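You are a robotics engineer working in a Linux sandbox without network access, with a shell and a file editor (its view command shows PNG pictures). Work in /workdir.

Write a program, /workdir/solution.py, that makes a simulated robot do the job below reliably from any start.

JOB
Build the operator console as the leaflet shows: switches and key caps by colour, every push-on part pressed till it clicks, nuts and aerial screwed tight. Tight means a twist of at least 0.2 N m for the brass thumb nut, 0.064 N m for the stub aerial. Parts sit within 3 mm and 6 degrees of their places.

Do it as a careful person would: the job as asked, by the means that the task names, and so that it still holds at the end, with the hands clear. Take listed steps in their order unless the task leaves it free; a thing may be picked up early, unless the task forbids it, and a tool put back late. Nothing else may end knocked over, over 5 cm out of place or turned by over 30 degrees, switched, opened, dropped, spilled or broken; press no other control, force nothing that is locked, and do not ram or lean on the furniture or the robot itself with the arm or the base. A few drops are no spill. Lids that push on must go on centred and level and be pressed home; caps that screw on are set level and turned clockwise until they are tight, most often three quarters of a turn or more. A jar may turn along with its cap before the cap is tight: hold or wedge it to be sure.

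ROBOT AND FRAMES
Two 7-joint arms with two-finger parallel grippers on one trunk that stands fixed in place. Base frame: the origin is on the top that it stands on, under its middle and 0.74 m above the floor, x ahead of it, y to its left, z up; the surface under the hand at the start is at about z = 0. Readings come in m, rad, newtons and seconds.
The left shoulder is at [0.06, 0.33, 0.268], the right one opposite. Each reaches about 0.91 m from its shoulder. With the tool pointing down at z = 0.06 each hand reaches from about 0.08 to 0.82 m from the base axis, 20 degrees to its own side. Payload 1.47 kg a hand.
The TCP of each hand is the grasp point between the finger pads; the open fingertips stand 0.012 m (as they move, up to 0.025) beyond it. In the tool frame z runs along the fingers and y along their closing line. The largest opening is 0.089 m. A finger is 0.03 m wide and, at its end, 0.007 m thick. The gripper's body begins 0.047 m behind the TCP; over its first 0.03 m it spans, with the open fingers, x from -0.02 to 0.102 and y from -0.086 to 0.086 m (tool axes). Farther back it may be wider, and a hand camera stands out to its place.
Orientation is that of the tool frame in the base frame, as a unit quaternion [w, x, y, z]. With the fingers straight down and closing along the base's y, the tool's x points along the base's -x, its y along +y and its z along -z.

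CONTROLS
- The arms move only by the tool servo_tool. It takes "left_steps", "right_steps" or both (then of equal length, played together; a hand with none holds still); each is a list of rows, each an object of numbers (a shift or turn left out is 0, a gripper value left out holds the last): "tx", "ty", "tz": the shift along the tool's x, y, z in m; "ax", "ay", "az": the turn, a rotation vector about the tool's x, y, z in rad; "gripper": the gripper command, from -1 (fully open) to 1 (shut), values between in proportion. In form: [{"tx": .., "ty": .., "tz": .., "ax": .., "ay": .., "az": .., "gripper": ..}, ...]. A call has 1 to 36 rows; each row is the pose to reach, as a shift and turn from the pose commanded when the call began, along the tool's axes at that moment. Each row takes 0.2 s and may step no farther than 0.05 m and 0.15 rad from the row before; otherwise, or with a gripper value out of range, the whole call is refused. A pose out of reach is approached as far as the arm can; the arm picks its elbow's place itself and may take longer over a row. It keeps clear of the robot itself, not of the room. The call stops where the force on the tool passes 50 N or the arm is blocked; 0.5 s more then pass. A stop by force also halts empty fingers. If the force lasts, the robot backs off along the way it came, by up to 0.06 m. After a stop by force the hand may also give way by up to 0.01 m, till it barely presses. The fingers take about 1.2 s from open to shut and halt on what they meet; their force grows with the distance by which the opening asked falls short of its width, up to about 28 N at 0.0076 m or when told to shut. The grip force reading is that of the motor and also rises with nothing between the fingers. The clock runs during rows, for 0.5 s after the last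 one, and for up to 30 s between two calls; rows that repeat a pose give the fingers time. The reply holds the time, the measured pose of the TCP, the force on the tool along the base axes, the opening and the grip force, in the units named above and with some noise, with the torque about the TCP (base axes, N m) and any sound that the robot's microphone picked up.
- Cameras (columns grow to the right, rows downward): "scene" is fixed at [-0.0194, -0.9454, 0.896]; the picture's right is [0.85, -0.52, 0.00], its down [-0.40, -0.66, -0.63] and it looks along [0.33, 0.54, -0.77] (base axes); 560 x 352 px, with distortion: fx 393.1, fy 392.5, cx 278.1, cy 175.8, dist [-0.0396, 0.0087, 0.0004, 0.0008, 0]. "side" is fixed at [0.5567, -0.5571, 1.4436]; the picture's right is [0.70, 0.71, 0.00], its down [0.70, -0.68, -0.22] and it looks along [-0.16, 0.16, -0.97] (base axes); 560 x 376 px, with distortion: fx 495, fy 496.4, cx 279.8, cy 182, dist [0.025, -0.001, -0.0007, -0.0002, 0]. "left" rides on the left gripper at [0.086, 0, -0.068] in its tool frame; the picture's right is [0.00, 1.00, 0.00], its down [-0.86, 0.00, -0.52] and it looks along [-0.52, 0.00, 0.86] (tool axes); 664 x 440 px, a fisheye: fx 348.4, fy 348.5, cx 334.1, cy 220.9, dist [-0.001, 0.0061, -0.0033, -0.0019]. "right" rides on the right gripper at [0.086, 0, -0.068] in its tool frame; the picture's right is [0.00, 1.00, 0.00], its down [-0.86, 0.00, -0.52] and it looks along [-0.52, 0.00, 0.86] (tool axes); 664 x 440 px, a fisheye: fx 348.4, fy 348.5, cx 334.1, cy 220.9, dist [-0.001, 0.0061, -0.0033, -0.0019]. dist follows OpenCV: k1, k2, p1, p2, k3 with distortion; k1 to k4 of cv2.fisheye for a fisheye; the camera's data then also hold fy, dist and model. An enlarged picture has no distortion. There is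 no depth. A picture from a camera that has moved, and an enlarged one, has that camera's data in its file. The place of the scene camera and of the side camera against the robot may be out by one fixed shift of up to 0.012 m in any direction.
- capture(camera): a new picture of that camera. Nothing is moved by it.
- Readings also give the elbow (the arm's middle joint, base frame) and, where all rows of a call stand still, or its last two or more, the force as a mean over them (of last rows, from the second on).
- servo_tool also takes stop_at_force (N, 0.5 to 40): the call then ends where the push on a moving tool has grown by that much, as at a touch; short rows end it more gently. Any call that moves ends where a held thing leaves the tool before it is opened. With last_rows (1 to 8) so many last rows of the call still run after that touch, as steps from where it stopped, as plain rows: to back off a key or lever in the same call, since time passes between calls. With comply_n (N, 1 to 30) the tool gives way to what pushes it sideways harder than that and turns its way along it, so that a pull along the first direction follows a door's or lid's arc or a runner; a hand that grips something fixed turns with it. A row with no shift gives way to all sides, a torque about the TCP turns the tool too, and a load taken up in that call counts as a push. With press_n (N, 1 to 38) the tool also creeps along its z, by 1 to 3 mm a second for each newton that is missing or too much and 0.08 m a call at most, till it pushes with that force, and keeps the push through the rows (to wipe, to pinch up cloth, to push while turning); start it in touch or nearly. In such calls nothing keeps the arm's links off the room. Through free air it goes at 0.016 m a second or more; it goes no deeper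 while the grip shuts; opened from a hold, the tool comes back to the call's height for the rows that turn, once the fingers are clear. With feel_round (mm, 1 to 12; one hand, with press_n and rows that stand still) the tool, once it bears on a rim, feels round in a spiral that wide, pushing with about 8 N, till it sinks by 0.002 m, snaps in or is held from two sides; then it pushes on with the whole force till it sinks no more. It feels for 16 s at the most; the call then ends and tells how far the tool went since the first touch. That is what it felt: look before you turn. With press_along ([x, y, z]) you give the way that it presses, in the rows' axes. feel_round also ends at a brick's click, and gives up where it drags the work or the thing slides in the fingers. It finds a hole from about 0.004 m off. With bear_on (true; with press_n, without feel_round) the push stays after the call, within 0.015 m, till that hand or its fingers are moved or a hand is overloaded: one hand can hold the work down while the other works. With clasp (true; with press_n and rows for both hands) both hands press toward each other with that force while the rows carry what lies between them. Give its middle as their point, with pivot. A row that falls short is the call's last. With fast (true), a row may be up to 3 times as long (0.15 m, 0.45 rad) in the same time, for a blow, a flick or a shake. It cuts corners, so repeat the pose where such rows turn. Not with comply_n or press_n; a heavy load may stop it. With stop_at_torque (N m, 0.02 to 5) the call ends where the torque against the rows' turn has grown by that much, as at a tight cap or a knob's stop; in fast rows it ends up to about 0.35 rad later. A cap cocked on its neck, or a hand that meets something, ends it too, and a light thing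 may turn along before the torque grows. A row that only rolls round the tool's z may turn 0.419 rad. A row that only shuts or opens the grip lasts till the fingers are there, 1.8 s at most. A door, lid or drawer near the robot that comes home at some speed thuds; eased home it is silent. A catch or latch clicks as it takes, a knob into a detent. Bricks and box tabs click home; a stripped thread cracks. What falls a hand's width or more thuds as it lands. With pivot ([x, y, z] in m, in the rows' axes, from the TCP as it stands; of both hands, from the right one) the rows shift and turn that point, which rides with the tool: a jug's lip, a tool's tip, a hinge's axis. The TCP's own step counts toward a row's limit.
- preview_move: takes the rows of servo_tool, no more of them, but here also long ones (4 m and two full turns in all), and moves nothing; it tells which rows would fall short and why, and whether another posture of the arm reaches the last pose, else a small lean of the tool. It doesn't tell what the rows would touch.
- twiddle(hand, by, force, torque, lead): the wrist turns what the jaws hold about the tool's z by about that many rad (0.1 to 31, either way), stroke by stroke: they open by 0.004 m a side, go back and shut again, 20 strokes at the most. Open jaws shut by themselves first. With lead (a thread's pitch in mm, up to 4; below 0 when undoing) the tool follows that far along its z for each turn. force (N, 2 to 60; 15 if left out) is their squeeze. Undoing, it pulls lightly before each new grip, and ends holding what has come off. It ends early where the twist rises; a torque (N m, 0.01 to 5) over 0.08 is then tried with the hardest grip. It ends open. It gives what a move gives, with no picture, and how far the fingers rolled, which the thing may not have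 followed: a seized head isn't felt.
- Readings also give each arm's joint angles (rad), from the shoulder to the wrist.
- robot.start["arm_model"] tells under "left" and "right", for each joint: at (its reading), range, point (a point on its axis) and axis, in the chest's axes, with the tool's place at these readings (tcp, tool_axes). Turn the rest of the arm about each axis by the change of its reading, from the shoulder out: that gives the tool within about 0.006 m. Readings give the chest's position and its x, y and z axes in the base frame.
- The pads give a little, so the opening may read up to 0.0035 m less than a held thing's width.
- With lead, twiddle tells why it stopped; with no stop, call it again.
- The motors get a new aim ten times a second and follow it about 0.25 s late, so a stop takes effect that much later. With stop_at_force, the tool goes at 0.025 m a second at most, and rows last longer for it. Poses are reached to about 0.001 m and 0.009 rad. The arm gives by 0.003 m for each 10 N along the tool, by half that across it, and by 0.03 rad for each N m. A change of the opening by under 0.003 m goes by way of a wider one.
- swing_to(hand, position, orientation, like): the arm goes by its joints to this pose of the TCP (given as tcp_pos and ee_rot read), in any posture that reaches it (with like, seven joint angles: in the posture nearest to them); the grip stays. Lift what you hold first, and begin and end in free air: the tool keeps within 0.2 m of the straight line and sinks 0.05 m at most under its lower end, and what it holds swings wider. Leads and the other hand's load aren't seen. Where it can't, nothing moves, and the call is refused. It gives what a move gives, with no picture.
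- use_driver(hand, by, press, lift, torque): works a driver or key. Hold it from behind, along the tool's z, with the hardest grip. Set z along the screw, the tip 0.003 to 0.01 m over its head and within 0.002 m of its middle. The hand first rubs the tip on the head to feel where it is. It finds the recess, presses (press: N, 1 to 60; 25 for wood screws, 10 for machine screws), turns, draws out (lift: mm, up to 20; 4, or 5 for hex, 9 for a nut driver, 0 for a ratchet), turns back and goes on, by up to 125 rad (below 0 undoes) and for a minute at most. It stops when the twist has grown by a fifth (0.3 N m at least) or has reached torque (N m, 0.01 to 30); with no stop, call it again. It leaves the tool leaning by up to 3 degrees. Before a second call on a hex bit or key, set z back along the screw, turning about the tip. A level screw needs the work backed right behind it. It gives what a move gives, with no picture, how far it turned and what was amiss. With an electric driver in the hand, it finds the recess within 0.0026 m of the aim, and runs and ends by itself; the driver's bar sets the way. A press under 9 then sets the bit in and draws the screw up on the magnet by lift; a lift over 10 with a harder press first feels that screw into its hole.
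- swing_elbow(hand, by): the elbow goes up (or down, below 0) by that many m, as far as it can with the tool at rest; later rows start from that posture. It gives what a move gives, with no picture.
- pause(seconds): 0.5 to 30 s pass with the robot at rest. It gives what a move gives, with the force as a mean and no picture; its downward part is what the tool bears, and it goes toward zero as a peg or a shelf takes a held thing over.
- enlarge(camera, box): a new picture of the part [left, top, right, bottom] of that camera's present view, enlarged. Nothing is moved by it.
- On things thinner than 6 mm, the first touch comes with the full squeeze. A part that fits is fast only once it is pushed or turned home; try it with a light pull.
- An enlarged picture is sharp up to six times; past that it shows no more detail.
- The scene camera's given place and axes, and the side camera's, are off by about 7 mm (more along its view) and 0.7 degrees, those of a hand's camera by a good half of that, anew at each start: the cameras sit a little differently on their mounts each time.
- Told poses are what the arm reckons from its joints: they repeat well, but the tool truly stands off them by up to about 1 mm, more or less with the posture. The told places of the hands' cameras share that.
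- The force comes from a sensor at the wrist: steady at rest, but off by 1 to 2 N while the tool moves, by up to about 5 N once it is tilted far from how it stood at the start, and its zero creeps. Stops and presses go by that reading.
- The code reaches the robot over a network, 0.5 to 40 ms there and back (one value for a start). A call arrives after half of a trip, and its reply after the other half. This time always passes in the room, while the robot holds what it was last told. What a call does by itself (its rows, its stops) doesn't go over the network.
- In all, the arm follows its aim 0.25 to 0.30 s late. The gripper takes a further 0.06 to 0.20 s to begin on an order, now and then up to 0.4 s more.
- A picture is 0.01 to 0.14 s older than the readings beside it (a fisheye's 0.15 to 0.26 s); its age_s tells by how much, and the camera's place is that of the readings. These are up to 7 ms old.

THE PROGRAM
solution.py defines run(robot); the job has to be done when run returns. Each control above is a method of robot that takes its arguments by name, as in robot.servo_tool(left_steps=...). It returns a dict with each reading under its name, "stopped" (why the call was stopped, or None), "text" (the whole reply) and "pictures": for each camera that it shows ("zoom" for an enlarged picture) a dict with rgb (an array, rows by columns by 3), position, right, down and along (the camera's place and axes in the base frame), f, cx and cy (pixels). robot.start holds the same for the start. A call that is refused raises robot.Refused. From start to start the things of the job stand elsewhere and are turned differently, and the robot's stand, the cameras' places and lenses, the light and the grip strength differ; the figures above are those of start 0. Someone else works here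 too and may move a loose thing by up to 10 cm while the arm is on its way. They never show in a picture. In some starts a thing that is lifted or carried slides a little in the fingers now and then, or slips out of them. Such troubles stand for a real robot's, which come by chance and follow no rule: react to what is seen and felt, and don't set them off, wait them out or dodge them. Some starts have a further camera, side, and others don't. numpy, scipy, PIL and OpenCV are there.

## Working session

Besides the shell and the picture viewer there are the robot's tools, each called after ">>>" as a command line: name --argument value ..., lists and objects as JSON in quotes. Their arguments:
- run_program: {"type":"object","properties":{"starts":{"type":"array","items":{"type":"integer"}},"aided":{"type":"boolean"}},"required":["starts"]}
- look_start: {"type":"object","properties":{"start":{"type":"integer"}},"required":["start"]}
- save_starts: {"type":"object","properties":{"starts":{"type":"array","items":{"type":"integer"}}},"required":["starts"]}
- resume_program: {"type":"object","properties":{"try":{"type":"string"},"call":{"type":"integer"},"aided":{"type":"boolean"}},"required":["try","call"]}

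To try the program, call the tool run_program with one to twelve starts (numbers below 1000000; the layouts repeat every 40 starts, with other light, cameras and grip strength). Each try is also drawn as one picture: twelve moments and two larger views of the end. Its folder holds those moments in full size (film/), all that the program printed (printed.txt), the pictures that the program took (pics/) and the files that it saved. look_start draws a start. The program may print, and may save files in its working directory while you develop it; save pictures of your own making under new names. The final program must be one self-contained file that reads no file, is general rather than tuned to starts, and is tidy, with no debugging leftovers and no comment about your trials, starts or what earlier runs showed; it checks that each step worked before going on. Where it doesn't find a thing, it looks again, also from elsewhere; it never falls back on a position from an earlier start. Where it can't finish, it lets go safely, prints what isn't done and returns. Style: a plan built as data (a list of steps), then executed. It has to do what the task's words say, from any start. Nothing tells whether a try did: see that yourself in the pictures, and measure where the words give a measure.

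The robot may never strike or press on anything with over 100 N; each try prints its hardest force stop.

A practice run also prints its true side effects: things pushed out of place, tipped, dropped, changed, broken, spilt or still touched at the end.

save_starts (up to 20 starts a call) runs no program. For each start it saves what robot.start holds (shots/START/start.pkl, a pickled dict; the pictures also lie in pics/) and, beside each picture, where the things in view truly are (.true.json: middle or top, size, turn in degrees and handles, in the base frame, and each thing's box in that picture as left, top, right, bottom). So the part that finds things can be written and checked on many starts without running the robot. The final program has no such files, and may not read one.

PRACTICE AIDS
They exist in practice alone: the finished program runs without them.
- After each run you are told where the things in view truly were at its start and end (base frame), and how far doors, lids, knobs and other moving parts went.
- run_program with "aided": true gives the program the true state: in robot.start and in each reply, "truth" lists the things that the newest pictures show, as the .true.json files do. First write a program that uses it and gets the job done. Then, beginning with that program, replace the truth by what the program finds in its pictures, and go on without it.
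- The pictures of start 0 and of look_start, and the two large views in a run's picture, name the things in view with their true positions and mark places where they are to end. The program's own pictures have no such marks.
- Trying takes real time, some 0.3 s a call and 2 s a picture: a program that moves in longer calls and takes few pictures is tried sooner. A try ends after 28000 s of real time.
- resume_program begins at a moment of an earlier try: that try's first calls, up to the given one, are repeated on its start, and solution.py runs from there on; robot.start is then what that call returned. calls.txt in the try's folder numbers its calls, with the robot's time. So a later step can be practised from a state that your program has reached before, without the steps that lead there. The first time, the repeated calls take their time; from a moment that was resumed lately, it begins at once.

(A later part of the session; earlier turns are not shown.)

```bash
cd /workdir && ls -la . src dev && wc -l src/*.py && cat src/a_shapes.py
```

```text
.:
total 112
drwxr-xr-x 11 agent agent  4096 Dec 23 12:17 .
drwxr-xr-x 22 root  root   4096 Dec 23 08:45 ..
drwx------  3 agent agent  4096 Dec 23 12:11 .config
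drwxr-xr-x  2 agent agent  4096 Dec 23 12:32 __pycache__
drwxr-xr-x  3 agent agent  4096 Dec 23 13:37 dev
drwxr-xr-x  2 agent agent  4096 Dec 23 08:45 pics
drwxr-xr-x 30 agent agent  4096 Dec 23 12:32 runs
drwxr-xr-x 42 agent agent  4096 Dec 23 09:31 shots
-rw-r--r--  1 agent agent 65963 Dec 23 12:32 solution.py
drwxr-xr-x  2 agent agent  4096 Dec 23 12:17 src
drwxr-xr-x  3 agent agent  4096 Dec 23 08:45 start0
drwxr-xr-x  3 agent agent  4096 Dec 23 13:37 tmp

dev:
total 216
drwxr-xr-x  3 agent agent  4096 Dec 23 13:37 .
drwxr-xr-x 11 agent agent  4096 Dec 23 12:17 ..
drwxr-xr-x  2 agent agent  4096 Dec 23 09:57 __pycache__
-rw-r--r--  1 agent agent  3552 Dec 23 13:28 ba.py
-rwxr-xr-x  1 agent agent   130 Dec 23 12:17 build.sh
-rw-r--r--  1 agent agent  1127 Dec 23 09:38 cam.py
-rw-r--r--  1 agent agent  3217 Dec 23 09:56 exp.py
-rw-r--r--  1 agent agent  3028 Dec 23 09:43 geo1.py
-rw-r--r--  1 agent agent  3289 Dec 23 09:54 geo2.py
-rw-r--r--  1 agent agent  2151 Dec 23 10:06 geo3.py
-rw-r--r--  1 agent agent   811 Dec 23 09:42 grid.py
-rwxr-xr-x  1 agent agent   387 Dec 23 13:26 lg.sh
-rw-r--r--  1 agent agent   592 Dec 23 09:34 list.py
-rw-r--r--  1 agent agent  1357 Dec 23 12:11 load.py
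-rw-r--r--  1 agent agent 61837 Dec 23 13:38 main.py
-rw-r--r--  1 agent agent  2076 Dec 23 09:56 models.py
-rw-r--r--  1 agent agent   874 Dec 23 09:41 mont.py
-rw-r--r--  1 agent agent   944 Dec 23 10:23 mosaic.py
-rw-r--r--  1 agent agent  4972 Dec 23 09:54 mot.py
-rw-r--r--  1 agent agent  2003 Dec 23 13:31 obs.py
-rwxr-xr-x  1 agent agent   278 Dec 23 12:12 par.sh
-rw-r--r--  1 agent agent  7431 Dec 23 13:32 refine.py
-rw-r--r--  1 agent agent   596 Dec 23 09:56 show.py
-rw-r--r--  1 agent agent  1068 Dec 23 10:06 t1.py
-rw-r--r--  1 agent agent  1368 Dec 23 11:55 t_big.py
-rw-r--r--  1 agent agent   665 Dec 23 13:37 t_close.py
-rw-r--r--  1 agent agent  1332 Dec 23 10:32 t_col.py
-rw-r--r--  1 agent agent   542 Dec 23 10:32 t_patch.py
-rw-r--r--  1 agent agent  1688 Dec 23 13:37 t_rel.py
-rw-r--r--  1 agent agent  1119 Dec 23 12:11 t_scan.py
-rw-r--r--  1 agent agent  1992 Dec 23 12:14 t_shape.py
-rw-r--r--  1 agent agent  1794 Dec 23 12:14 t_shape2.py
-rw-r--r--  1 agent agent  1118 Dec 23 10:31 t_small.py
-rw-r--r--  1 agent agent   237 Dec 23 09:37 truth.py
-rw-r--r--  1 agent agent  3067 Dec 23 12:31 view.py
-rw-r--r--  1 agent agent  7807 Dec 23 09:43 vis.py

src:
total 88
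drwxr-xr-x  2 agent agent  4096 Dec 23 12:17 .
drwxr-xr-x 11 agent agent  4096 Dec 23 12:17 ..
-rw-r--r--  1 agent agent 11596 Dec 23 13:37 a_shapes.py
-rw-r--r--  1 agent agent 13632 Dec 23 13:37 b_vision.py
-rw-r--r--  1 agent agent  9169 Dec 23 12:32 c_hand.py
-rw-r--r--  1 agent agent  5438 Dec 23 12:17 d_bench.py
-rw-r--r--  1 agent agent 22002 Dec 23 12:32 e_job.py
-rw-r--r--  1 agent agent  4568 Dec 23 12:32 z_debug.py
  251 src/a_shapes.py
  269 src/b_vision.py
  201 src/c_hand.py
  101 src/d_bench.py
  439 src/e_job.py
   63 src/z_debug.py
 1324 total
"""Builds the operator console.

The hand cameras survey the bench, and every part is recognised and measured by matching a
simple solid model of it to the pictures. PLAN lists the leaflet's steps; each is carried out
by the hand that reaches best, and is checked by sight, touch and sound before the next one.
Lengths are in metres, except in the tables of shapes and steps, which are in millimetres.
"""
from dataclasses import dataclass

import cv2
import numpy as np
from numpy.linalg import inv, norm
from scipy.spatial.transform import Rotation

MM = 0.001
QUARTER = np.pi / 2


# ------------------------------------------------------------------------------ geometry

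def wrap(angle):
    return (angle + np.pi) % (2 * np.pi) - np.pi


def nudge(step):
    """The transform of a shift and a rotation vector."""
    out = np.eye(4)
    out[:3, 3] = step[:3]
    out[:3, :3] = Rotation.from_rotvec(step[3:]).as_matrix()
    return out


def step_of(transform):
    return np.r_[transform[:3, 3], Rotation.from_matrix(transform[:3, :3]).as_rotvec()]


def pose(x, y, z=0.0, yaw=0.0):
    return nudge(np.array([x, y, z, 0, 0, yaw]))


def yaw_of(transform):
    return np.arctan2(transform[1, 0], transform[0, 0])


def apply(transform, points):
    return np.asarray(points) @ transform[:3, :3].T + transform[:3, 3]


class Solid:
    """An upright box (size is a pair) or cylinder (size is a diameter), given in mm.

    It may be bored through, taper to another size at its top, and lean along y.
    """

    def __init__(self, colour, heights, size, at=(0, 0), bore=None, top=None, lean=0):
        self.colour = colour
        self.round = np.ndim(size) == 0
        self.low = np.array([*at, heights[0]]) * MM
        self.high = np.array([at[0], at[1] + lean, heights[1]]) * MM
        walls = [(size, size if top is None else top)] + ([] if bore is None else [(bore, bore)])
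        self.walls = [np.array([np.ones(2) * end for end in wall]) * MM / 2 for wall in walls]
        self.faces = [self.planes(wall) for wall in self.walls]
        self.bounds = self.planes([self.walls[0].max(0)] * 2)
        upright = 0.4 if colour in ('steel', 'brass') else 0.55
        self.side_light = upright + (1 - upright) * self.faces[0][0][2:, 2].max() ** 3

    def planes(self, wall):
        sides = 20 if self.round else 4
        angle = np.arange(sides) * 2 * np.pi / sides
        out = np.c_[np.cos(angle), np.sin(angle)]
        low, high = (out @ end[:2] + (half[0] if self.round else np.abs(out) @ half)
                     for end, half in zip((self.low, self.high), wall))
        slope = (low - high) / (self.high[2] - self.low[2])
        normals = np.vstack([[0, 0, 1], [0, 0, -1], np.c_[out, slope]])
        offsets = np.r_[self.high[2], -self.low[2], low + slope * self.low[2]]
        length = norm(normals, axis=1)
        return normals / length[:, None], offsets / length

    def depth(self, eye, rays):
        """How far along each ray the solid begins; infinite where the ray misses it."""
        spans = []
        for normals, offsets in self.faces:
            rate = normals @ rays.T + 1e-15
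            cut = (offsets - normals @ eye)[:, None] / rate
            spans.append((np.where(rate < 0, cut, -np.inf).max(0),
                          np.where(rate > 0, cut, np.inf).min(0)))
        enter, leave = spans[0]
        for into, out in spans[1:]:
            enter = np.where((into <= enter + 1e-9) & (out > enter), out + 1e-9, enter)
        return np.where((enter < leave) & (enter > 0), enter, np.inf)

    def distance(self, points):
        """At least how far each point is from the solid; below zero inside it."""
        bounds, outer, *bore = (normals @ points.T - offsets[:, None]
                                for normals, offsets in [self.bounds, *self.faces])
        return np.max([bounds.max(0), outer.max(0), *(-wall[2:].max(0) for wall in bore)], 0)

    def outline(self, eye, gap):
        """Points along the edges and silhouette lines, with the lines' directions."""
        points, directions, lines = [], [], []
        for low, high in self.walls:
            if self.round:
                count = int(np.clip(2 * np.pi * low[0] / gap, 16, 60))
                angle = np.arange(count) * 2 * np.pi / count
                out = np.c_[np.cos(angle), np.sin(angle), 0 * angle]
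                points += [self.low + out * low[0], self.high + out * high[0]]
                directions += [np.cross([0, 0, 1], out)] * 2
                to_eye = eye - self.low
                radius = low[0] + (high[0] - low[0]) * to_eye[2] / (self.high[2] - self.low[2])
                if norm(to_eye[:2]) > abs(radius):
                    spread = np.arccos(radius / norm(to_eye[:2]))
                    for turn in np.arctan2(to_eye[1], to_eye[0]) + np.array([spread, -spread]):
                        out = np.array([np.cos(turn), np.sin(turn), 0])
                        lines.append((self.low + out * low[0], self.high + out * high[0]))
            else:
                signs = np.array([[1, 1, 0], [-1, 1, 0], [-1, -1, 0], [1, -1, 0]])
                foot, head = self.low + signs * [*low, 0], self.high + signs * [*high, 0]
                for i in range(4):
                    lines += [(foot[i], foot[i - 1]), (head[i], head[i - 1]), (foot[i], head[i])]
        for start, end in lines:
            length = norm(end - start)
            count = int(min(length / gap, 40))
            if count > 1:
                points.append(np.linspace(start, end, count + 2)[1:-1])
                directions.append(np.tile((end - start) / length, (count, 1)))
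        return np.vstack(points), np.vstack(directions)


def cast(scene, eye, rays):
    """The depth and the colour that each ray meets in a scene, a list of (solids, pose)."""
    nearest, colours = np.full(len(rays), np.inf), np.ones((len(rays), 3))
    for solids, place in scene:
        start, ways = apply(inv(place), eye), rays @ place[:3, :3]
        for solid in solids:
            depth = solid.depth(start, ways)
            hit = depth < nearest
            on_top = start[2] + ways[hit, 2] * depth[hit] > solid.high[2] - 1e-6
            nearest[hit] = depth[hit]
            colours[hit] = np.outer(np.where(on_top, 1, solid.side_light), COLOURS[solid.colour])
    return nearest, colours


# ------------------------------------------------------------------------------ the kit

# Colours as multiples of the bench's grey.
COLOURS = dict(
    black=(.25, .23, .23), grey=(1, .96, .96), steel=(1.2, 1.12, 1.08), white=(1.85, 1.8, 1.7),
    cream=(1.55, 1.43, 1.3), pcb=(.38, .68, .44), lcd=(.8, .9, .7), shade=(.75, .75, .75),
    red=(1.4, .25, .2), blue=(.25, .58, 1.25), yellow=(1.7, 1.25, .12), green=(.22, .9, .44),
    orange=(1.7, .69, .2), brass=(1.22, .78, .14), felt=(1.5, 1.55, .15))
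KEYS = dict(red=64, blue=34, yellow=4, green=-26)


def mark(colour, height, size, at=(0, 0)):
    return Solid(colour, (height - .01, height + .02), size, at)


def chamfered(colour, heights, size, at=(0, 0), chamfer=1):
    low, high = heights
    return [Solid(colour, (low, high - chamfer), size, at),
            Solid(colour, (high - chamfer, high), size, at, top=size - 2 * chamfer)]


@dataclass
class Kind:
    solids: list
    turns: int = 0          # yaws in which it looks the same; 0 if it is round
    widths: tuple = ()      # between jaws that close along its y and, if they may, its x
    tips: float = 0         # height of the fingertips over its foot
    hold: tuple = (0, 0)    # where the jaws take it
    large: bool = False

    def __post_init__(self):
        self.widths, self.tips = np.array(self.widths, ndmin=1) * MM, self.tips * MM
        self.hold = np.array([*self.hold, 0]) * MM
        self.height = max(solid.high[2] for solid in self.solids)


KINDS = {
    'shell': Kind([
        Solid('black', (3, 30.7), (259.8, 159.8), bore=(252.3, 152.3)),
        Solid('grey', (3, 8.6), (252.3, 152.3)),
        Solid('black', (8.6, 12.8), (56.5, 38.5), (0, 47), bore=(51.7, 33.7)),
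        Solid('black', (3, 22), (20.8, 20.8), (60, 94)),
        *chamfered('brass', (22, 28.3), 5.8, (60, 94)),
        *(Solid('black', (8.6, 13.9), 27.1, (x, 47), bore=20.6) for x in (-68, 68)),
        *(Solid('grey', (8.6, 30.7), 14.1, (x, 30)) for x in (-112, 112)),
        *(solid for x in (-112, 112) for solid in chamfered('grey', (30.7, 42.7), 8.4, (x, 30))),
        *(solid for x in (-89, 89) for solid in chamfered('grey', (8.6, 21), 6, (x, -56)))],
        1, large=True),
    'board': Kind([
        Solid('pcb', (0, 3), (199.7, 79.6)),
        Solid('steel', (3, 16.3), (31.9, 19.8), (0, 19)),
        Solid('black', (3, 6.6), (34.1, 34.1), (-72, 4), bore=(29.2, 29.2)),
        Solid('cream', (3, 6.6), (25.2, 25.2), (68, 24), bore=(20.4, 20.4)),
        *(Solid(colour, (3, 6.6), (21.1, 21.1), (x, -18), bore=(16.3, 16.3))
          for colour, x in KEYS.items())], 1, 20, 6, (0, 19), True),
    'plate': Kind([
        Solid('cream', (0, 3), (260, 160)),
        Solid('black', (3, 17.4), (56.6, 27.2), (0, 6)),
        mark('lcd', 17.4, (48.2, 18.2), (0, 6)),
        mark('shade', 3, 22.1, (-72, -22)),
        mark('shade', 3, 14.1, (68, -2)),
        *(mark('shade', 3, 10.1, (x, 30)) for x in (-112, 112)),
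        *(mark('shade', 3, 13.1, (x, -44)) for x in KEYS.values())], 1, 28, 6, (0, 6), True),
    'leaflet': Kind([Solid('white', (0, 258), (422, 194), top=(422, 44), lean=75)], 1, large=True),
    'ball': Kind([Solid('shade', (0, 25), 70, top=92), Solid('felt', (25, 58), 66, top=56),
                  Solid('felt', (58, 74), 56, top=20)], large=True),
    'clutter': Kind([Solid('shade', (0, 40), 36)]),
    'motor': Kind([*chamfered('steel', (0, 18.6), 19.8, chamfer=0.85), Solid('brass', (18.6, 21.1), 12)],
                  0, 20, 7),
    'battery': Kind([Solid('blue', (0, 19.3), (31.2, 49.6)), mark('white', 19.3, (22.2, 40.1))],
                    2, (50, 32), 6.5),
    'encoder': Kind([Solid('cream', (0, 15.5), (19, 19)), *chamfered('steel', (15.5, 32.9), 6)],
                    4, (19, 19), 6),
    'joystick': Kind([Solid('black', (0, 15.6), (27.7, 27.7)), Solid('steel', (15.6, 16.9), 22.2, top=7.9),
                      *chamfered('steel', (16.9, 35.7), 7.9)], 4, (28, 28), 6),
    'nut': Kind([Solid('brass', (0, 5), 18), Solid('brass', (5, 16.1), 25), mark('black', 16.1, 8.7)],
                0, 25.6, 5),
    'knob': Kind(chamfered('orange', (0, 16.3), 28, chamfer=0.85), 0, 28, 4),
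    'grip': Kind([Solid('black', (0, 14), 17.8), Solid('black', (14, 16.3), 17.8, top=25),
                  Solid('black', (16.3, 30.8), 25), Solid('black', (30.8, 35.1), 25, top=21.1)], 0, 25, 16),
    'aerial': Kind([Solid('black', (0, 17), 18.5), Solid('black', (17, 45), 15.8, top=14.2),
                    Solid('black', (45, 49.4), 14.2, top=11)], 0, 18, 18),
    **{f'{colour} switch': Kind([Solid(colour, (0, 15.4), (14.9, 14.9)), *chamfered('white', (15.4, 30.8), 6)],
                                4, (15, 15), 6) for colour in KEYS},
    **{f'{colour} cap': Kind([Solid(colour, (0, 10.8), 20), Solid(colour, (10.8, 13), 20, top=18.2)],
                             0, 20, 3) for colour in KEYS},
}
SMALL_PARTS = [name for name, kind in KINDS.items() if kind.tips and not kind.large]


@dataclass(eq=False)
class Thing:
    name: str
    place: np.ndarray
    score: float = 1.0

    @property
    def kind(self):
        return KINDS[self.name]

    @property
    def body(self):
        return self.kind.solids, self.place

    @property
    def middle(self):
        return self.place[:3, 3]
```

```bash
cd /workdir && cat src/b_vision.py
```

```text
# ------------------------------------------------------------------------------ vision

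# How far the pose of a thing that stands on the bench may be off: x, y, z and three turns.
ON_BENCH = [0.01, 0.01, 1e-5, 1e-5, 1e-5, 0.15]


def fingertip_reach(opening):
    """How far the fingertips stand beyond the TCP; the fingers swing on 55 mm links."""
    return np.sqrt(0.055 ** 2 - ((opening - 0.018) / 2) ** 2) - 0.030


def finger_solids(opening):
    tip, half = fingertip_reach(opening) / MM, opening / MM / 2
    return [Solid('black', (tip - back, tip - front), (31, thick), (0, side * (half + thick / 2)))
            for side in (1, -1) for front, back, thick in ((0, 16, 7.5), (16, 45, 16))]


class View:
    """An enlarged picture of a hand camera, with the camera's place corrected by its mount."""

    def __init__(self, picture, tool, opening, lens):
        self.image = cv2.GaussianBlur(picture['rgb'].astype(np.float32), (0, 0), 0.8)
        self.focal, self.centre = picture['f'], np.array([picture['cx'], picture['cy']])
        self.lens, self.tool = lens, tool
        self.fingers = finger_solids(opening), tool

    @property
    def camera(self):
        return self.tool @ self.lens.mount

    @property
    def eye(self):
        return self.camera[:3, 3]

    def pixels(self, points):
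        local = apply(inv(self.camera), points)
        return local[..., :2] / np.maximum(local[..., 2:], 1e-3) * self.focal + self.centre

    def rays(self, pixels):
        return np.c_[(pixels - self.centre) / self.focal, np.ones(len(pixels))] @ self.camera[:3, :3].T

    def colours(self, pixels):
        pixels = pixels.astype(np.float32)
        return cv2.remap(self.image, pixels[..., 0], pixels[..., 1], cv2.INTER_LINEAR,
                         borderMode=cv2.BORDER_REPLICATE) / self.lens.grey

    def frames(self, pixels, border=5):
        return ((pixels > border) & (pixels < np.array(self.image.shape[1::-1]) - border)).all(1)

    def sees(self, points, screens=(), border=5):
        """Which of the points lie in the picture, hidden by neither fingers nor screens."""
        inside = self.frames(self.pixels(points), border)
        inside[inside] = cast([self.fingers, *screens], self.eye, points[inside] - self.eye)[0] > 1
        return inside


class Lens:
    """What is known of a hand camera: its place on the tool and how it sees the bench's grey."""
    TILT = np.radians(31.15)
    NOMINAL = np.array([[0, -np.cos(TILT), -np.sin(TILT), 0.0866], [1, 0, 0, 0],
                        [0, -np.sin(TILT), np.cos(TILT), -0.0684], [0, 0, 0, 1]])

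    def __init__(self):
        self.mount = self.NOMINAL
        self.grey = np.full(3, 100.0)


def features(colours):
    """Lightness and two hue channels; a change of light mostly just shifts the first."""
    red, green, blue = np.moveaxis(np.asarray(colours), -1, 0)
    total = red + green + blue + 0.4
    return np.stack([np.log(total), 3 * (red - green) / total, 3 * (green - blue) / total],
                    -1).astype(np.float32)


def grid(middle, half, pitch, height=0.0):
    """A level square of points about a middle."""
    offsets = np.arange(-round(half / pitch), round(half / pitch) + 1) * pitch
    x, y = np.meshgrid(middle[0] + offsets, middle[1] + offsets, indexing='ij')
    return np.stack([x, y, 0 * x + height], -1)


def render(thing, eye, points, rim):
    """The features that a thing shows on a grid of points, and a mask that ends a rim past it."""
    rays, pitch = points.reshape(-1, 3) - eye, norm(points[0, 1] - points[0, 0])
    depth, colours = cast([thing.body], eye, rays)
    heights = np.maximum(eye[2] + rays[:, 2] * depth, 0).reshape(points.shape[:2])
    sunk = np.maximum(cv2.GaussianBlur(heights, (0, 0), 0.005 / pitch) - heights, 0)
    shadow = 1 - 0.45 * np.tanh(sunk / 0.004)
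    picture = cv2.GaussianBlur(colours.reshape(points.shape) * shadow[..., None], (0, 0), 0.7)
    away = cv2.distanceTransform((heights == 0).astype(np.uint8), cv2.DIST_L2, 3) * pitch
    return features(picture), (away <= rim).astype(np.float32)


def likeness(seen, pattern, mask):
    """How well the pattern agrees with what is seen, for each shift: 1 is perfect."""
    def gather(image, kernel):
        return cv2.matchTemplate(image, kernel, cv2.TM_CCORR)

    count, weight = mask.sum(), mask[..., None]
    pattern = (pattern - (pattern * weight).sum((0, 1)) / count) * weight
    spread = gather((seen ** 2).sum(-1), mask)
    spread -= sum(gather(channel, mask) ** 2 for channel in cv2.split(seen)) / count
    return 2 * gather(seen, pattern) / (spread + (pattern ** 2).sum())


def resemblance(view, spot, name):
    """The pose near a spot in which a small part best explains the picture."""
    kind, pitch, height = KINDS[name], 0.00125, 0.015
    slack = round(kind.widths[0] / 2 / pitch) + 4
    points = grid(spot, kind.widths[0] / 2 + 0.02, pitch, height)
    wider = grid(spot, (len(points) // 2 + slack) * pitch, pitch, height)
    seen, best = features(view.colours(view.pixels(wider))), Thing(name, pose(*spot[:2]), 0)
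    for yaw in np.arange(0, 2 * np.pi / kind.turns - 0.01, np.pi / 10) if kind.turns else [0]:
        scores = likeness(seen, *render(Thing(name, pose(*spot[:2], 0, yaw)), view.eye, points, 0.007))
        if scores.max() > best.score:
            shift = (np.array(np.unravel_index(scores.argmax(), scores.shape)) - slack) * pitch
            best = Thing(name, pose(*(spot[:2] + shift), 0, yaw), float(scores.max()))
        if scores.max() < 0.25:
            break
    return best


def recognise(view, spot, screens, names=SMALL_PARTS):
    """The small part whose colours and edges agree best with the picture near a spot."""
    found = sorted((resemblance(view, spot, name) for name in names), key=lambda t: -t.score)
    for rank, thing in enumerate(found):
        agreed = 0
        if rank < 3 and thing.score > max(0.35, found[0].score - 0.2):
            thing.place, agreed = align([view], [thing.body], ON_BENCH, 0.003, 0.0015, screens)
        thing.score *= agreed
    return max(found, key=lambda thing: thing.score)


def striking_spots(view, middle, half):
    """Places just over the bench that are more coloured, lighter or far darker than their surroundings."""
    points = grid(middle, half, 0.002, 0.015)
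    colours = view.colours(view.pixels(points))
    around = cv2.medianBlur(np.clip(colours * 100, 0, 255).astype(np.uint8), 45) / 100
    change = features(colours) - features(around)
    vivid = norm(change[..., 1:], axis=-1) + 1.5 * np.maximum(change[..., 0], 0)
    dark = 2 * np.maximum(-change[..., 0] - 0.55, 0)
    contrast = cv2.GaussianBlur(np.minimum(vivid + dark, 1), (0, 0), 3)
    return points[(contrast > 0.12) & (contrast == cv2.dilate(contrast, np.ones((13, 13))))]


def mosaic(views, middle, half, pitch):
    """The bench from straight above, each place taken from the view that was nearest over it."""
    points = grid(middle, half, pitch, 0.005)
    colours, nearest = np.ones(points.shape, np.float32), np.full(points.shape[:2], np.inf)
    for view in views:
        away = norm(points - view.eye, axis=-1)
        use = view.sees(points.reshape(-1, 3)).reshape(away.shape) & (away < nearest)
        colours[use], nearest[use] = view.colours(view.pixels(points))[use], away[use]
    return points, cv2.GaussianBlur(features(colours), (0, 0), 1.0)


def guesses(name, points, seen, yaws, allowed, stress):
    """The likeliest distinct poses of a large thing in a mosaic, with the channels stressed."""
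    pitch = norm(points[0, 1] - points[0, 0])
    half = norm(KINDS[name].solids[0].walls[0][0]) + 0.025
    cells = grid((0, 0), half, pitch / 2)
    pattern, mask = render(Thing(name, np.eye(4)), np.array([0, 0, 9.0]), cells, 0.02)
    if name == 'leaflet':
        # Only its foot lies on the bench; the rest is torn apart in a mosaic.
        mask *= cells[..., 1] < -0.085
    radius, found = len(mask) // 4, []
    pattern = cv2.GaussianBlur(pattern, (0, 0), 2.5) * np.float32(stress)
    seen = np.pad(seen, [(radius, radius)] * 2 + [(0, 0)], mode='edge') * np.float32(stress)
    for yaw in yaws:
        turn = cv2.getRotationMatrix2D((len(mask) // 2,) * 2, np.degrees(yaw), 0.5)
        turn[:, 2] += radius - len(mask) // 2
        turned = (cv2.warpAffine(image, turn, (2 * radius + 1,) * 2) for image in (pattern, mask))
        scores = likeness(seen, *turned) * allowed
        spot = points.reshape(-1, 3)[scores.argmax()]
        found.append(Thing(name, pose(*spot[:2], 0, yaw), float(scores.max())))
    distinct = []
    for thing in sorted(found, key=lambda thing: -thing.score):
        steps = [step_of(inv(other.place) @ thing.place) for other in distinct]
        if all(norm(step[:2]) > 0.04 or abs(step[5]) > 0.4 for step in steps):
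            distinct.append(thing)
    return distinct[:4]


def expected_edges(view, bodies, others, gap):
    """Visible edge points of the bodies, with their pixels, normals and steps in colour."""
    points, directions = [], []
    for solids, place in bodies:
        for solid in solids:
            local, ways = solid.outline(apply(inv(place), view.eye), gap)
            points.append(apply(place, local))
            directions.append(ways @ place[:3, :3].T)
    points, directions = np.vstack(points), np.vstack(directions)
    pixels, depth = view.pixels(points), apply(inv(view.camera), points)[:, 2]
    along = (view.pixels(points + 1e-4 * directions) - pixels) * (depth / view.focal / 1e-4)[:, None]
    keep = view.frames(pixels) & (norm(along, axis=1) > 0.25)
    points, pixels, depth, along = points[keep], pixels[keep], depth[keep], along[keep]
    normals = along[:, ::-1] * [-1, 1] / norm(along, axis=1)[:, None]
    aside = normals * (0.00025 * view.focal / depth)[:, None]
    sides = np.vstack([pixels - aside, pixels + aside])
    met, colours = cast([*bodies, *others, view.fingers], view.eye, view.rays(sides))
    colours[np.isinf(met)] = 0.75
    steps = np.subtract(*np.split(stress_hue(colours), 2)[::-1])
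    keep = (np.abs(np.minimum(*np.split(met, 2)) - depth) < 0.004) & (norm(steps, axis=1) > 0.17)
    return points[keep], pixels[keep], normals[keep], steps[keep]


def stress_hue(colours):
    return colours - 0.6 * colours.mean(-1, keepdims=True)


def find_edges(view, pixels, normals, steps, reach):
    """How far along its normal each edge truly lies (in pixels), and whether it was seen."""
    offsets = np.arange(-np.ceil(reach) - 2, np.ceil(reach) + 3)
    lines = pixels[:, None] + offsets[:, None] * normals[:, None]
    along = normals[:, None, ::-1] * [1.5, -1.5]
    profile = stress_hue(sum(view.colours(lines + side * along) for side in (-1, 0, 1)) / 3)
    slope = np.einsum('nkc,nc->nk', profile[:, 2:] - profile[:, :-2], steps)
    slope /= 2 * (steps ** 2).sum(1)[:, None]
    before, middle, after = slope[:, :-2], slope[:, 1:-1], slope[:, 2:]
    peaks = middle * (middle >= before) * (middle > after) * (middle > 0.04)
    best = (peaks * np.exp(-0.5 * (offsets[2:-2] / reach) ** 2)).argmax(1)
    at = np.arange(len(best)), best
    between = (before - after)[at] / np.minimum(2 * (before + after - 2 * middle)[at], -1e-9)
    return offsets[2:-2][best] + np.clip(between, -0.5, 0.5), peaks[at] > 0


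def align(views, bodies, spread, reach, gap, others=(), mount_spread=None):
    """Fits the bodies, as one rigid whole, to the edges in the views.

    The spreads tell how far the first body's pose (and the camera's mount, which is then
    corrected too) may be off. Returns its pose and the share of edges that agree.
    """
    anchor, agreed = bodies[0][1], 0.0
    bodies = [(solids, inv(anchor) @ place) for solids, place in bodies]
    prior = np.r_[spread, np.full(6, 1e-7) if mount_spread is None else mount_spread] ** -2.0
    total = np.zeros(12)
    for span in np.geomspace(reach, 0.0006, 5):
        placed, rows = [(solids, anchor @ place) for solids, place in bodies], []
        for view in views:
            points, pixels, normals, steps = expected_edges(view, placed, others, gap)
            if len(points) == 0:
                continue
            seen = apply(inv(view.camera), points)
            scale = view.focal / seen[:, 2]
            window = max(1.5, span * np.median(scale))
            offsets, found = find_edges(view, pixels, normals, steps, window)
            pull = np.c_[normals, -(normals * seen[:, :2]).sum(1) / seen[:, 2]] * scale[:, None]
            drag = pull @ view.camera[:3, :3].T @ anchor[:3, :3]
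            rows.append(np.c_[drag, np.cross(apply(inv(anchor), points), drag), -pull,
                              -np.cross(seen, pull), offsets, found, 0 * offsets + window,
                              min(1, 100 / len(points)) / (1 + (0.0002 * scale) ** 2)])
        if not rows:
            return anchor, 0.0
        rates, (offsets, found, window, trust) = np.vstack(rows)[:, :12], np.vstack(rows)[:, 12:].T
        change = np.zeros(12)
        for narrowing in np.arange(1.5, 6):
            error = (offsets - rates @ change) / np.maximum(0.6, window / narrowing)
            weights = trust * found / (1 + error ** 2) ** 2
            change = np.linalg.solve(rates.T @ (rates * weights[:, None]) + np.diag(prior),
                                     rates.T @ (weights * offsets) - prior * total)
        total += change
        anchor = anchor @ nudge(change[:6])
        if mount_spread is not None:
            views[0].lens.mount = views[0].lens.mount @ nudge(change[6:])
        agreed = np.mean(found * (np.abs(offsets - rates @ change) < np.maximum(1.5, 0.8 * window)))
    return anchor, agreed
```

```bash
cd /workdir && cat src/c_hand.py
```

```text
# ------------------------------------------------------------------------------ the hands
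# A stance is (x, y, z, heading, pitch) of the TCP. At pitch 0 the fingers point straight down;
# they close across the heading, and the camera looks along it.

WIDEST = 0.0887
LOOK_ANGLE = 0.36       # between the fingers and the middle of the camera's free view


class Mishap(Exception):
    """Something did not go as it should; the step is tried again."""


def tools_at(stances):
    stances = np.atleast_2d(stances)
    tools = np.tile(np.eye(4), (len(stances), 1, 1))
    tools[:, :3, :3] = Rotation.from_euler('ZY', stances[:, 3:] + [0, np.pi]).as_matrix()
    tools[:, :3, 3] = stances[:, :3]
    return tools


def tool_at(stance):
    return tools_at(stance)[0]


def stance_of(tool):
    heading = np.arctan2(-tool[0, 1], tool[1, 1])
    lean = tool[:2, 2] @ [np.cos(heading), np.sin(heading)]
    return np.r_[tool[:3, 3], heading, np.arctan2(-lean, -tool[2, 2])]


def raised(stance, by):
    return stance + [0, 0, by, 0, 0]


def vantage(point, distance, heading, pitch):
    """The stance from which the camera has the point in the middle of its free view."""
    tool = tool_at([0, 0, 0, heading, pitch])
    sight = tool[:3, :3] @ [-np.sin(LOOK_ANGLE), 0, np.cos(LOOK_ANGLE)]
    return np.r_[point - distance * sight - apply(tool, Lens.NOMINAL[:3, 3]), heading, pitch]


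def hand_spheres(opening):
    """Spheres (x, y, z, radius, in the tool frame) that cover the gripper and its camera."""
    tip, half = fingertip_reach(opening) / MM, opening / MM / 2
    finger = [(x, half + 3.6, tip - back, 3.7) for x in (-12, -6, 0, 6, 12) for back in (3.6, 11)]
    finger += [(x, half + 6.5, tip - back, 6.5) for x in (-9, 0, 9) for back in (22, 33)]
    finger += [(0, half + 14, tip - 52, 15), (0, half + 27, tip - 76, 16)]
    finger += [(0, 26, z, 28) for z in (-72, -105, -135)]
    body = [(0, 0, -72, 28), (0, 0, -150, 42), (0, 0, -185, 52), (0, 0, -245, 45),
            (-36, 0, -100, 29), (92, 0, -83, 21), (60, 0, -105, 12)]
    return np.vstack([finger, np.multiply(finger, [1, -1, 1, 1]), body]) * MM


def load_spheres(name, held):
    """Spheres (in the tool frame) that cover a held part."""
    solids = KINDS[name].solids
    half = np.max([solid.walls[0].max(0) for solid in solids], 0)
    radius = 0.006 if KINDS[name].large else half[0] if solids[0].round else norm(half)
    points = [(0, 0, radius)]
    if KINDS[name].large:
        points = [(x, y, 0.003) for x in np.linspace(-half[0], half[0], 15)
                  for y in np.linspace(-half[1], half[1], 9)]
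    return np.c_[apply(held, points), np.full(len(points), radius)]


class Hand:
    """One arm with its gripper and camera."""

    def __init__(self, robot, name):
        self.robot, self.name, self.reading = robot, name, robot.start
        self.side = 1 if name == 'left' else -1
        self.shoulder = np.array([0.06, 0.33 * self.side])
        self.lens = Lens()
        self.fisheye = robot.capture(camera=name)['pictures'][name]
        self.aim = self.tool
        self.load = None        # the held part, with its pose in the tool frame
        outward = 1.2 * self.side
        self.rest = np.r_[self.shoulder + 0.3 * np.array([np.cos(outward), np.sin(outward)]),
                          0.36, outward + np.pi, 0]

    def read(self, key):
        return np.array(self.reading[f'{self.name}_{key}'])

    @property
    def tool(self):
        tool = pose(*self.read('tcp_pos'))
        tool[:3, :3] = Rotation.from_quat(np.roll(self.read('ee_rot'), -1)).as_matrix()
        return tool

    @property
    def stance(self):
        return stance_of(self.aim)

    @property
    def opening(self):
        return float(self.read('gripper_width'))

    @property
    def heard_click(self):
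        sounds = [line for line in self.reading['text'].splitlines() if line.startswith('heard')]
        return any(word in line for line in sounds for word in ('snap', 'click'))

    def bearing(self, places):
        offset = np.asarray(places)[..., :2] - self.shoulder
        return np.arctan2(offset[..., 1], offset[..., 0])

    def twist(self, stances):
        """About how far the last joint is from the middle of its range."""
        return wrap(stances[..., 3] - self.bearing(stances) - np.pi)

    def reach_to_spare(self, stances):
        """How far the worst of the stances is from stretching or folding the arm fully."""
        stances = np.atleast_2d(stances)
        wrists = tools_at(stances)[:, :3] @ [0, 0, -0.25, 1]
        span = np.hypot(norm(wrists[:, :2] - self.shoulder, axis=1) - 0.076, wrists[:, 2] - 0.268)
        if np.abs(self.twist(stances)).max() > 2.75:
            return -1.0
        return min(span.min() - 0.104, 0.64 - span.max())

    def between(self, stances, shift=0.04, turn=0.13):
        """Stances along straight lines through the given ones, never past the wrist's stop."""
        path = [stances[0]]
        for goal in stances[1:]:
            start = path[-1]
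            swept = wrap(self.bearing(goal) - self.bearing(start)) + self.twist(goal) - self.twist(start)
            change = np.r_[goal[:3] - start[:3], swept, goal[4] - start[4]]
            count = int(max(norm(change[:3]) / shift, norm(change[3:]) / turn)) + 1
            path += [start + change * (i + 1) / count for i in range(count)]
        return np.array(path[1:])

    def rows(self, path):
        names = 'tx', 'ty', 'tz', 'ax', 'ay', 'az'
        return [dict(zip(names, step_of(inv(self.aim) @ tool).tolist())) for tool in tools_at(path)]

    def can_follow(self, stances):
        path = self.between([self.stance, *stances], 0.15, 0.5)
        preview = self.robot.preview_move(**{f'{self.name}_steps': self.rows(path[:36])})
        return 'fall short' not in preview['text']

    def servo(self, rows, **options):
        self.reading = self.robot.servo_tool(**{f'{self.name}_steps': rows}, **options)
        if self.load and self.opening < self.load.kind.width * 0.5:
            self.load, self.aim = None, self.tool
            raise Mishap('the part slipped out of the fingers')

    def follow(self, stances, shift=0.04, **options):
        """Moves through the stances; returns False if something stopped the hand."""
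        path = self.between([self.stance, *stances], shift)
        path = np.vstack([path, path[-1]])
        for first in range(0, len(path), 20):
            part = path[first:first + 20]
            self.servo(self.rows(part), **options)
            # Rows count from the commanded pose, which the arm misses by a little each time.
            miss = step_of(inv(tool_at(part[-1])) @ self.tool)
            if norm(miss[:3]) > 0.002 and not self.reading['stopped']: trace('missed', miss, len(part), extra(self))
            if self.reading['stopped'] or norm(miss[:3]) > 0.004:
                self.aim = self.tool
                return False
            self.aim = tool_at(part[-1]) @ nudge(0.3 * miss)
        return True

    def move(self, *stances, **options):
        if not self.follow(stances, **options):
            raise Mishap(f'the {self.name} hand was stopped on its way')

    def swing(self, stance):
        """Goes by the joints, into the arm's usual posture."""
        posture = [-self.side * self.bearing(stance), 0, 0, 1.9, 0, 1.3, self.side * self.twist(stance)]
        turn = Rotation.from_matrix(tool_at(stance)[:3, :3])
        self.reading = self.robot.swing_to(hand=self.name, position=stance[:3].tolist(),
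                                           orientation=np.roll(turn.as_quat(), 1).tolist(),
                                           like=[float(angle) for angle in posture])
        self.aim = self.tool

    def set_jaws(self, opening):
        self.servo([dict(gripper=float(np.clip(1 - 2 * opening / WIDEST, -1, 1)))])

    def press(self, force, rows=6, **options):
        """Pushes straight down with the force; returns whether a click was heard."""
        down = (self.aim[:3, :3].T @ [0, 0, -1]).tolist()
        self.servo([{}] * rows, press_n=force, press_along=down, **options)
        self.aim = self.tool
        return self.heard_click

    def look(self, point, radius):
        """An enlarged picture of what lies within the radius of the point."""
        x, y, z = apply(inv(self.tool @ self.lens.mount), point)
        focal, aside = self.fisheye['f'], np.hypot(x, y) + 1e-9
        middle = focal * np.arctan2(aside, z) * np.array([x, y]) / aside
        middle += self.fisheye['cx'], self.fisheye['cy']
        half, size = min(focal * np.arctan2(radius, norm([x, y, z])), 185), self.fisheye['rgb'].shape[1::-1]
        middle = np.clip(middle, half, np.array(size) - half)
        box = np.r_[middle - half, middle + half].astype(int).tolist()
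        picture = self.robot.enlarge(camera=self.name, box=box)['pictures']['zoom']
        # The camera's axes are told more finely than the tool's.
        axes = np.c_[picture['right'], picture['down'], picture['along']] @ Lens.NOMINAL[:3, :3].T
        tool = self.tool
        tool[:3, :3] = Rotation.from_matrix(axes).as_matrix()
        return View(picture, tool, self.opening, self.lens)
```

```bash
cd /workdir && cat src/d_bench.py
```

```text
# ------------------------------------------------------------------------------ the bench

ROBOT_FEET = [Solid('white', (0, 330), 112, (60, y)) for y in (-330, 330)] + [
    Solid('white', (0, 20), 132, (60, y)) for y in (-330, 330)] + [Solid('black', (0, 600), 110)]
WALL = [Solid('white', (0, 900), (3000, 200), (0, 555))]       # in the shell's frame
SURE_ENOUGH = 0.3       # the least score with which a sighting counts as a part


class Bench:
    """What is known to stand where."""

    def __init__(self):
        self.shell = None
        self.fitted = []        # parts of the console, with poses in the shell's frame
        self.things = []        # loose parts, and whatever else must not be touched
        self.clues = []         # places near which something went missing

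    def named(self, name):
        return sorted((thing for thing in self.things if thing.name == name), key=lambda t: -t.score)

    def console(self):
        return [self.shell.body] + [(part.kind.solids, self.shell.place @ part.place)
                                    for part in self.fitted]

    def screens(self):
        """The large things, which can hide small ones."""
        scene = [(ROBOT_FEET, np.eye(4))] + [thing.body for thing in self.things if thing.kind.large]
        return scene + ([self.shell.body] if self.shell else [])

    def scene(self, without=None):
        scene = [(ROBOT_FEET, np.eye(4))] + [thing.body for thing in self.things if thing is not without]
        return scene + ([(WALL, self.shell.place), *self.console()] if self.shell else [])

    def clearances(self, stances, spheres, without=None):
        """For each stance, the least gap between the spheres and everything on the bench."""
        tools = tools_at(stances)
        centres = np.einsum('sij,kj->ski', tools[:, :3, :3], spheres[:, :3]) + tools[:, None, :3, 3]
        centres, radii = centres.reshape(-1, 3), np.tile(spheres[:, 3], len(tools))
        gaps = np.full(len(radii), 0.03)
        for solids, place in self.scene(without):
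            local = apply(inv(place), centres)
            for solid in solids:
                near = np.nonzero(local[:, 2] - radii < solid.high[2] + 0.03)[0]
                if len(near):
                    gaps[near] = np.minimum(gaps[near], solid.distance(local[near]) - radii[near])
        return gaps.reshape(len(tools), -1).min(1)

    def find_large(self, name, views):
        """Searches a mosaic of the views for a large thing; None if it is not there."""
        points, seen = mosaic(views, (0.38, -0.17), 0.8, 0.004)
        points, seen = points[100:-100], seen[100:-100]
        yaws, allowed = np.arange(0, 2 * np.pi, 0.1) if KINDS[name].turns else [0], 1
        if name == 'leaflet':
            yaws = yaw_of(self.shell.place) + np.arange(-0.3, 0.3, 0.02)
            allowed = norm(points - apply(self.shell.place, [0, 0.31, 0]), axis=-1) < 0.16
        elif self.shell:
            allowed = norm(points - self.shell.middle, axis=-1) < 0.72
        # Glare can make the board lighter than the bench, so it is sought by its hue.
        found = guesses(name, points, seen, yaws, allowed, (name != 'board', 1, 1))
        for thing in found:
            nearest = sorted(views, key=lambda view: norm(view.eye - thing.middle))
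            thing.place, agreed = align(nearest[:3 if name == 'leaflet' else 1], [thing.body],
                                        ON_BENCH, 0.012, 0.005)
            thing.score *= {'ball': 0.4, 'leaflet': 0.3 + agreed}.get(name, agreed)
        best = max(found, key=lambda thing: thing.score)
        return best if best.score > 0.2 else None

    def note_large(self, views, names=('leaflet', 'ball', 'board', 'plate')):
        for name in names:
            if thing := self.find_large(name, views):
                self.things = [other for other in self.things if other.name != name] + [thing]

    def scan(self, view, middle, half):
        """Notes the small things that the view shows on the bench; returns those sightings."""
        spots = striking_spots(view, middle, half)
        spots = spots[view.sees(spots, self.screens(), 15)]
        for solids, place in self.screens():
            spots = spots[self.apart(solids, place, spots)]
        sightings = []
        for spot in spots[norm(spots - self.shell.middle, axis=1) < 0.72]:
            thing = recognise(view, spot, self.screens())
            if thing.score < SURE_ENOUGH:
                colour = view.colours(view.pixels(spot[None, None]))[0, 0]
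                if norm(features(colour)[1:]) < 0.45 and colour.mean() < 1.45:
                    continue
                thing = Thing('clutter', pose(*spot[:2]), 0)
            sightings.append(thing)
        for thing in sightings:
            rivals = [other for other in self.things if not other.kind.large
                      and norm(other.middle - thing.middle) < (0.03 if 'clutter' in (thing.name, other.name) else 0.018)]
            if all(other.score < thing.score for other in rivals):
                self.things = [other for other in self.things if other not in rivals] + [thing]
        return sightings

    @staticmethod
    def apart(solids, place, spots):
        """Which of the spots are not over or right beside the solids' footprint."""
        local = apply(inv(place), spots) * [1, 1, 0]
        return np.all([solid.distance(local + [0, 0, solid.low[2]]) > 0.008 for solid in solids], 0)
```

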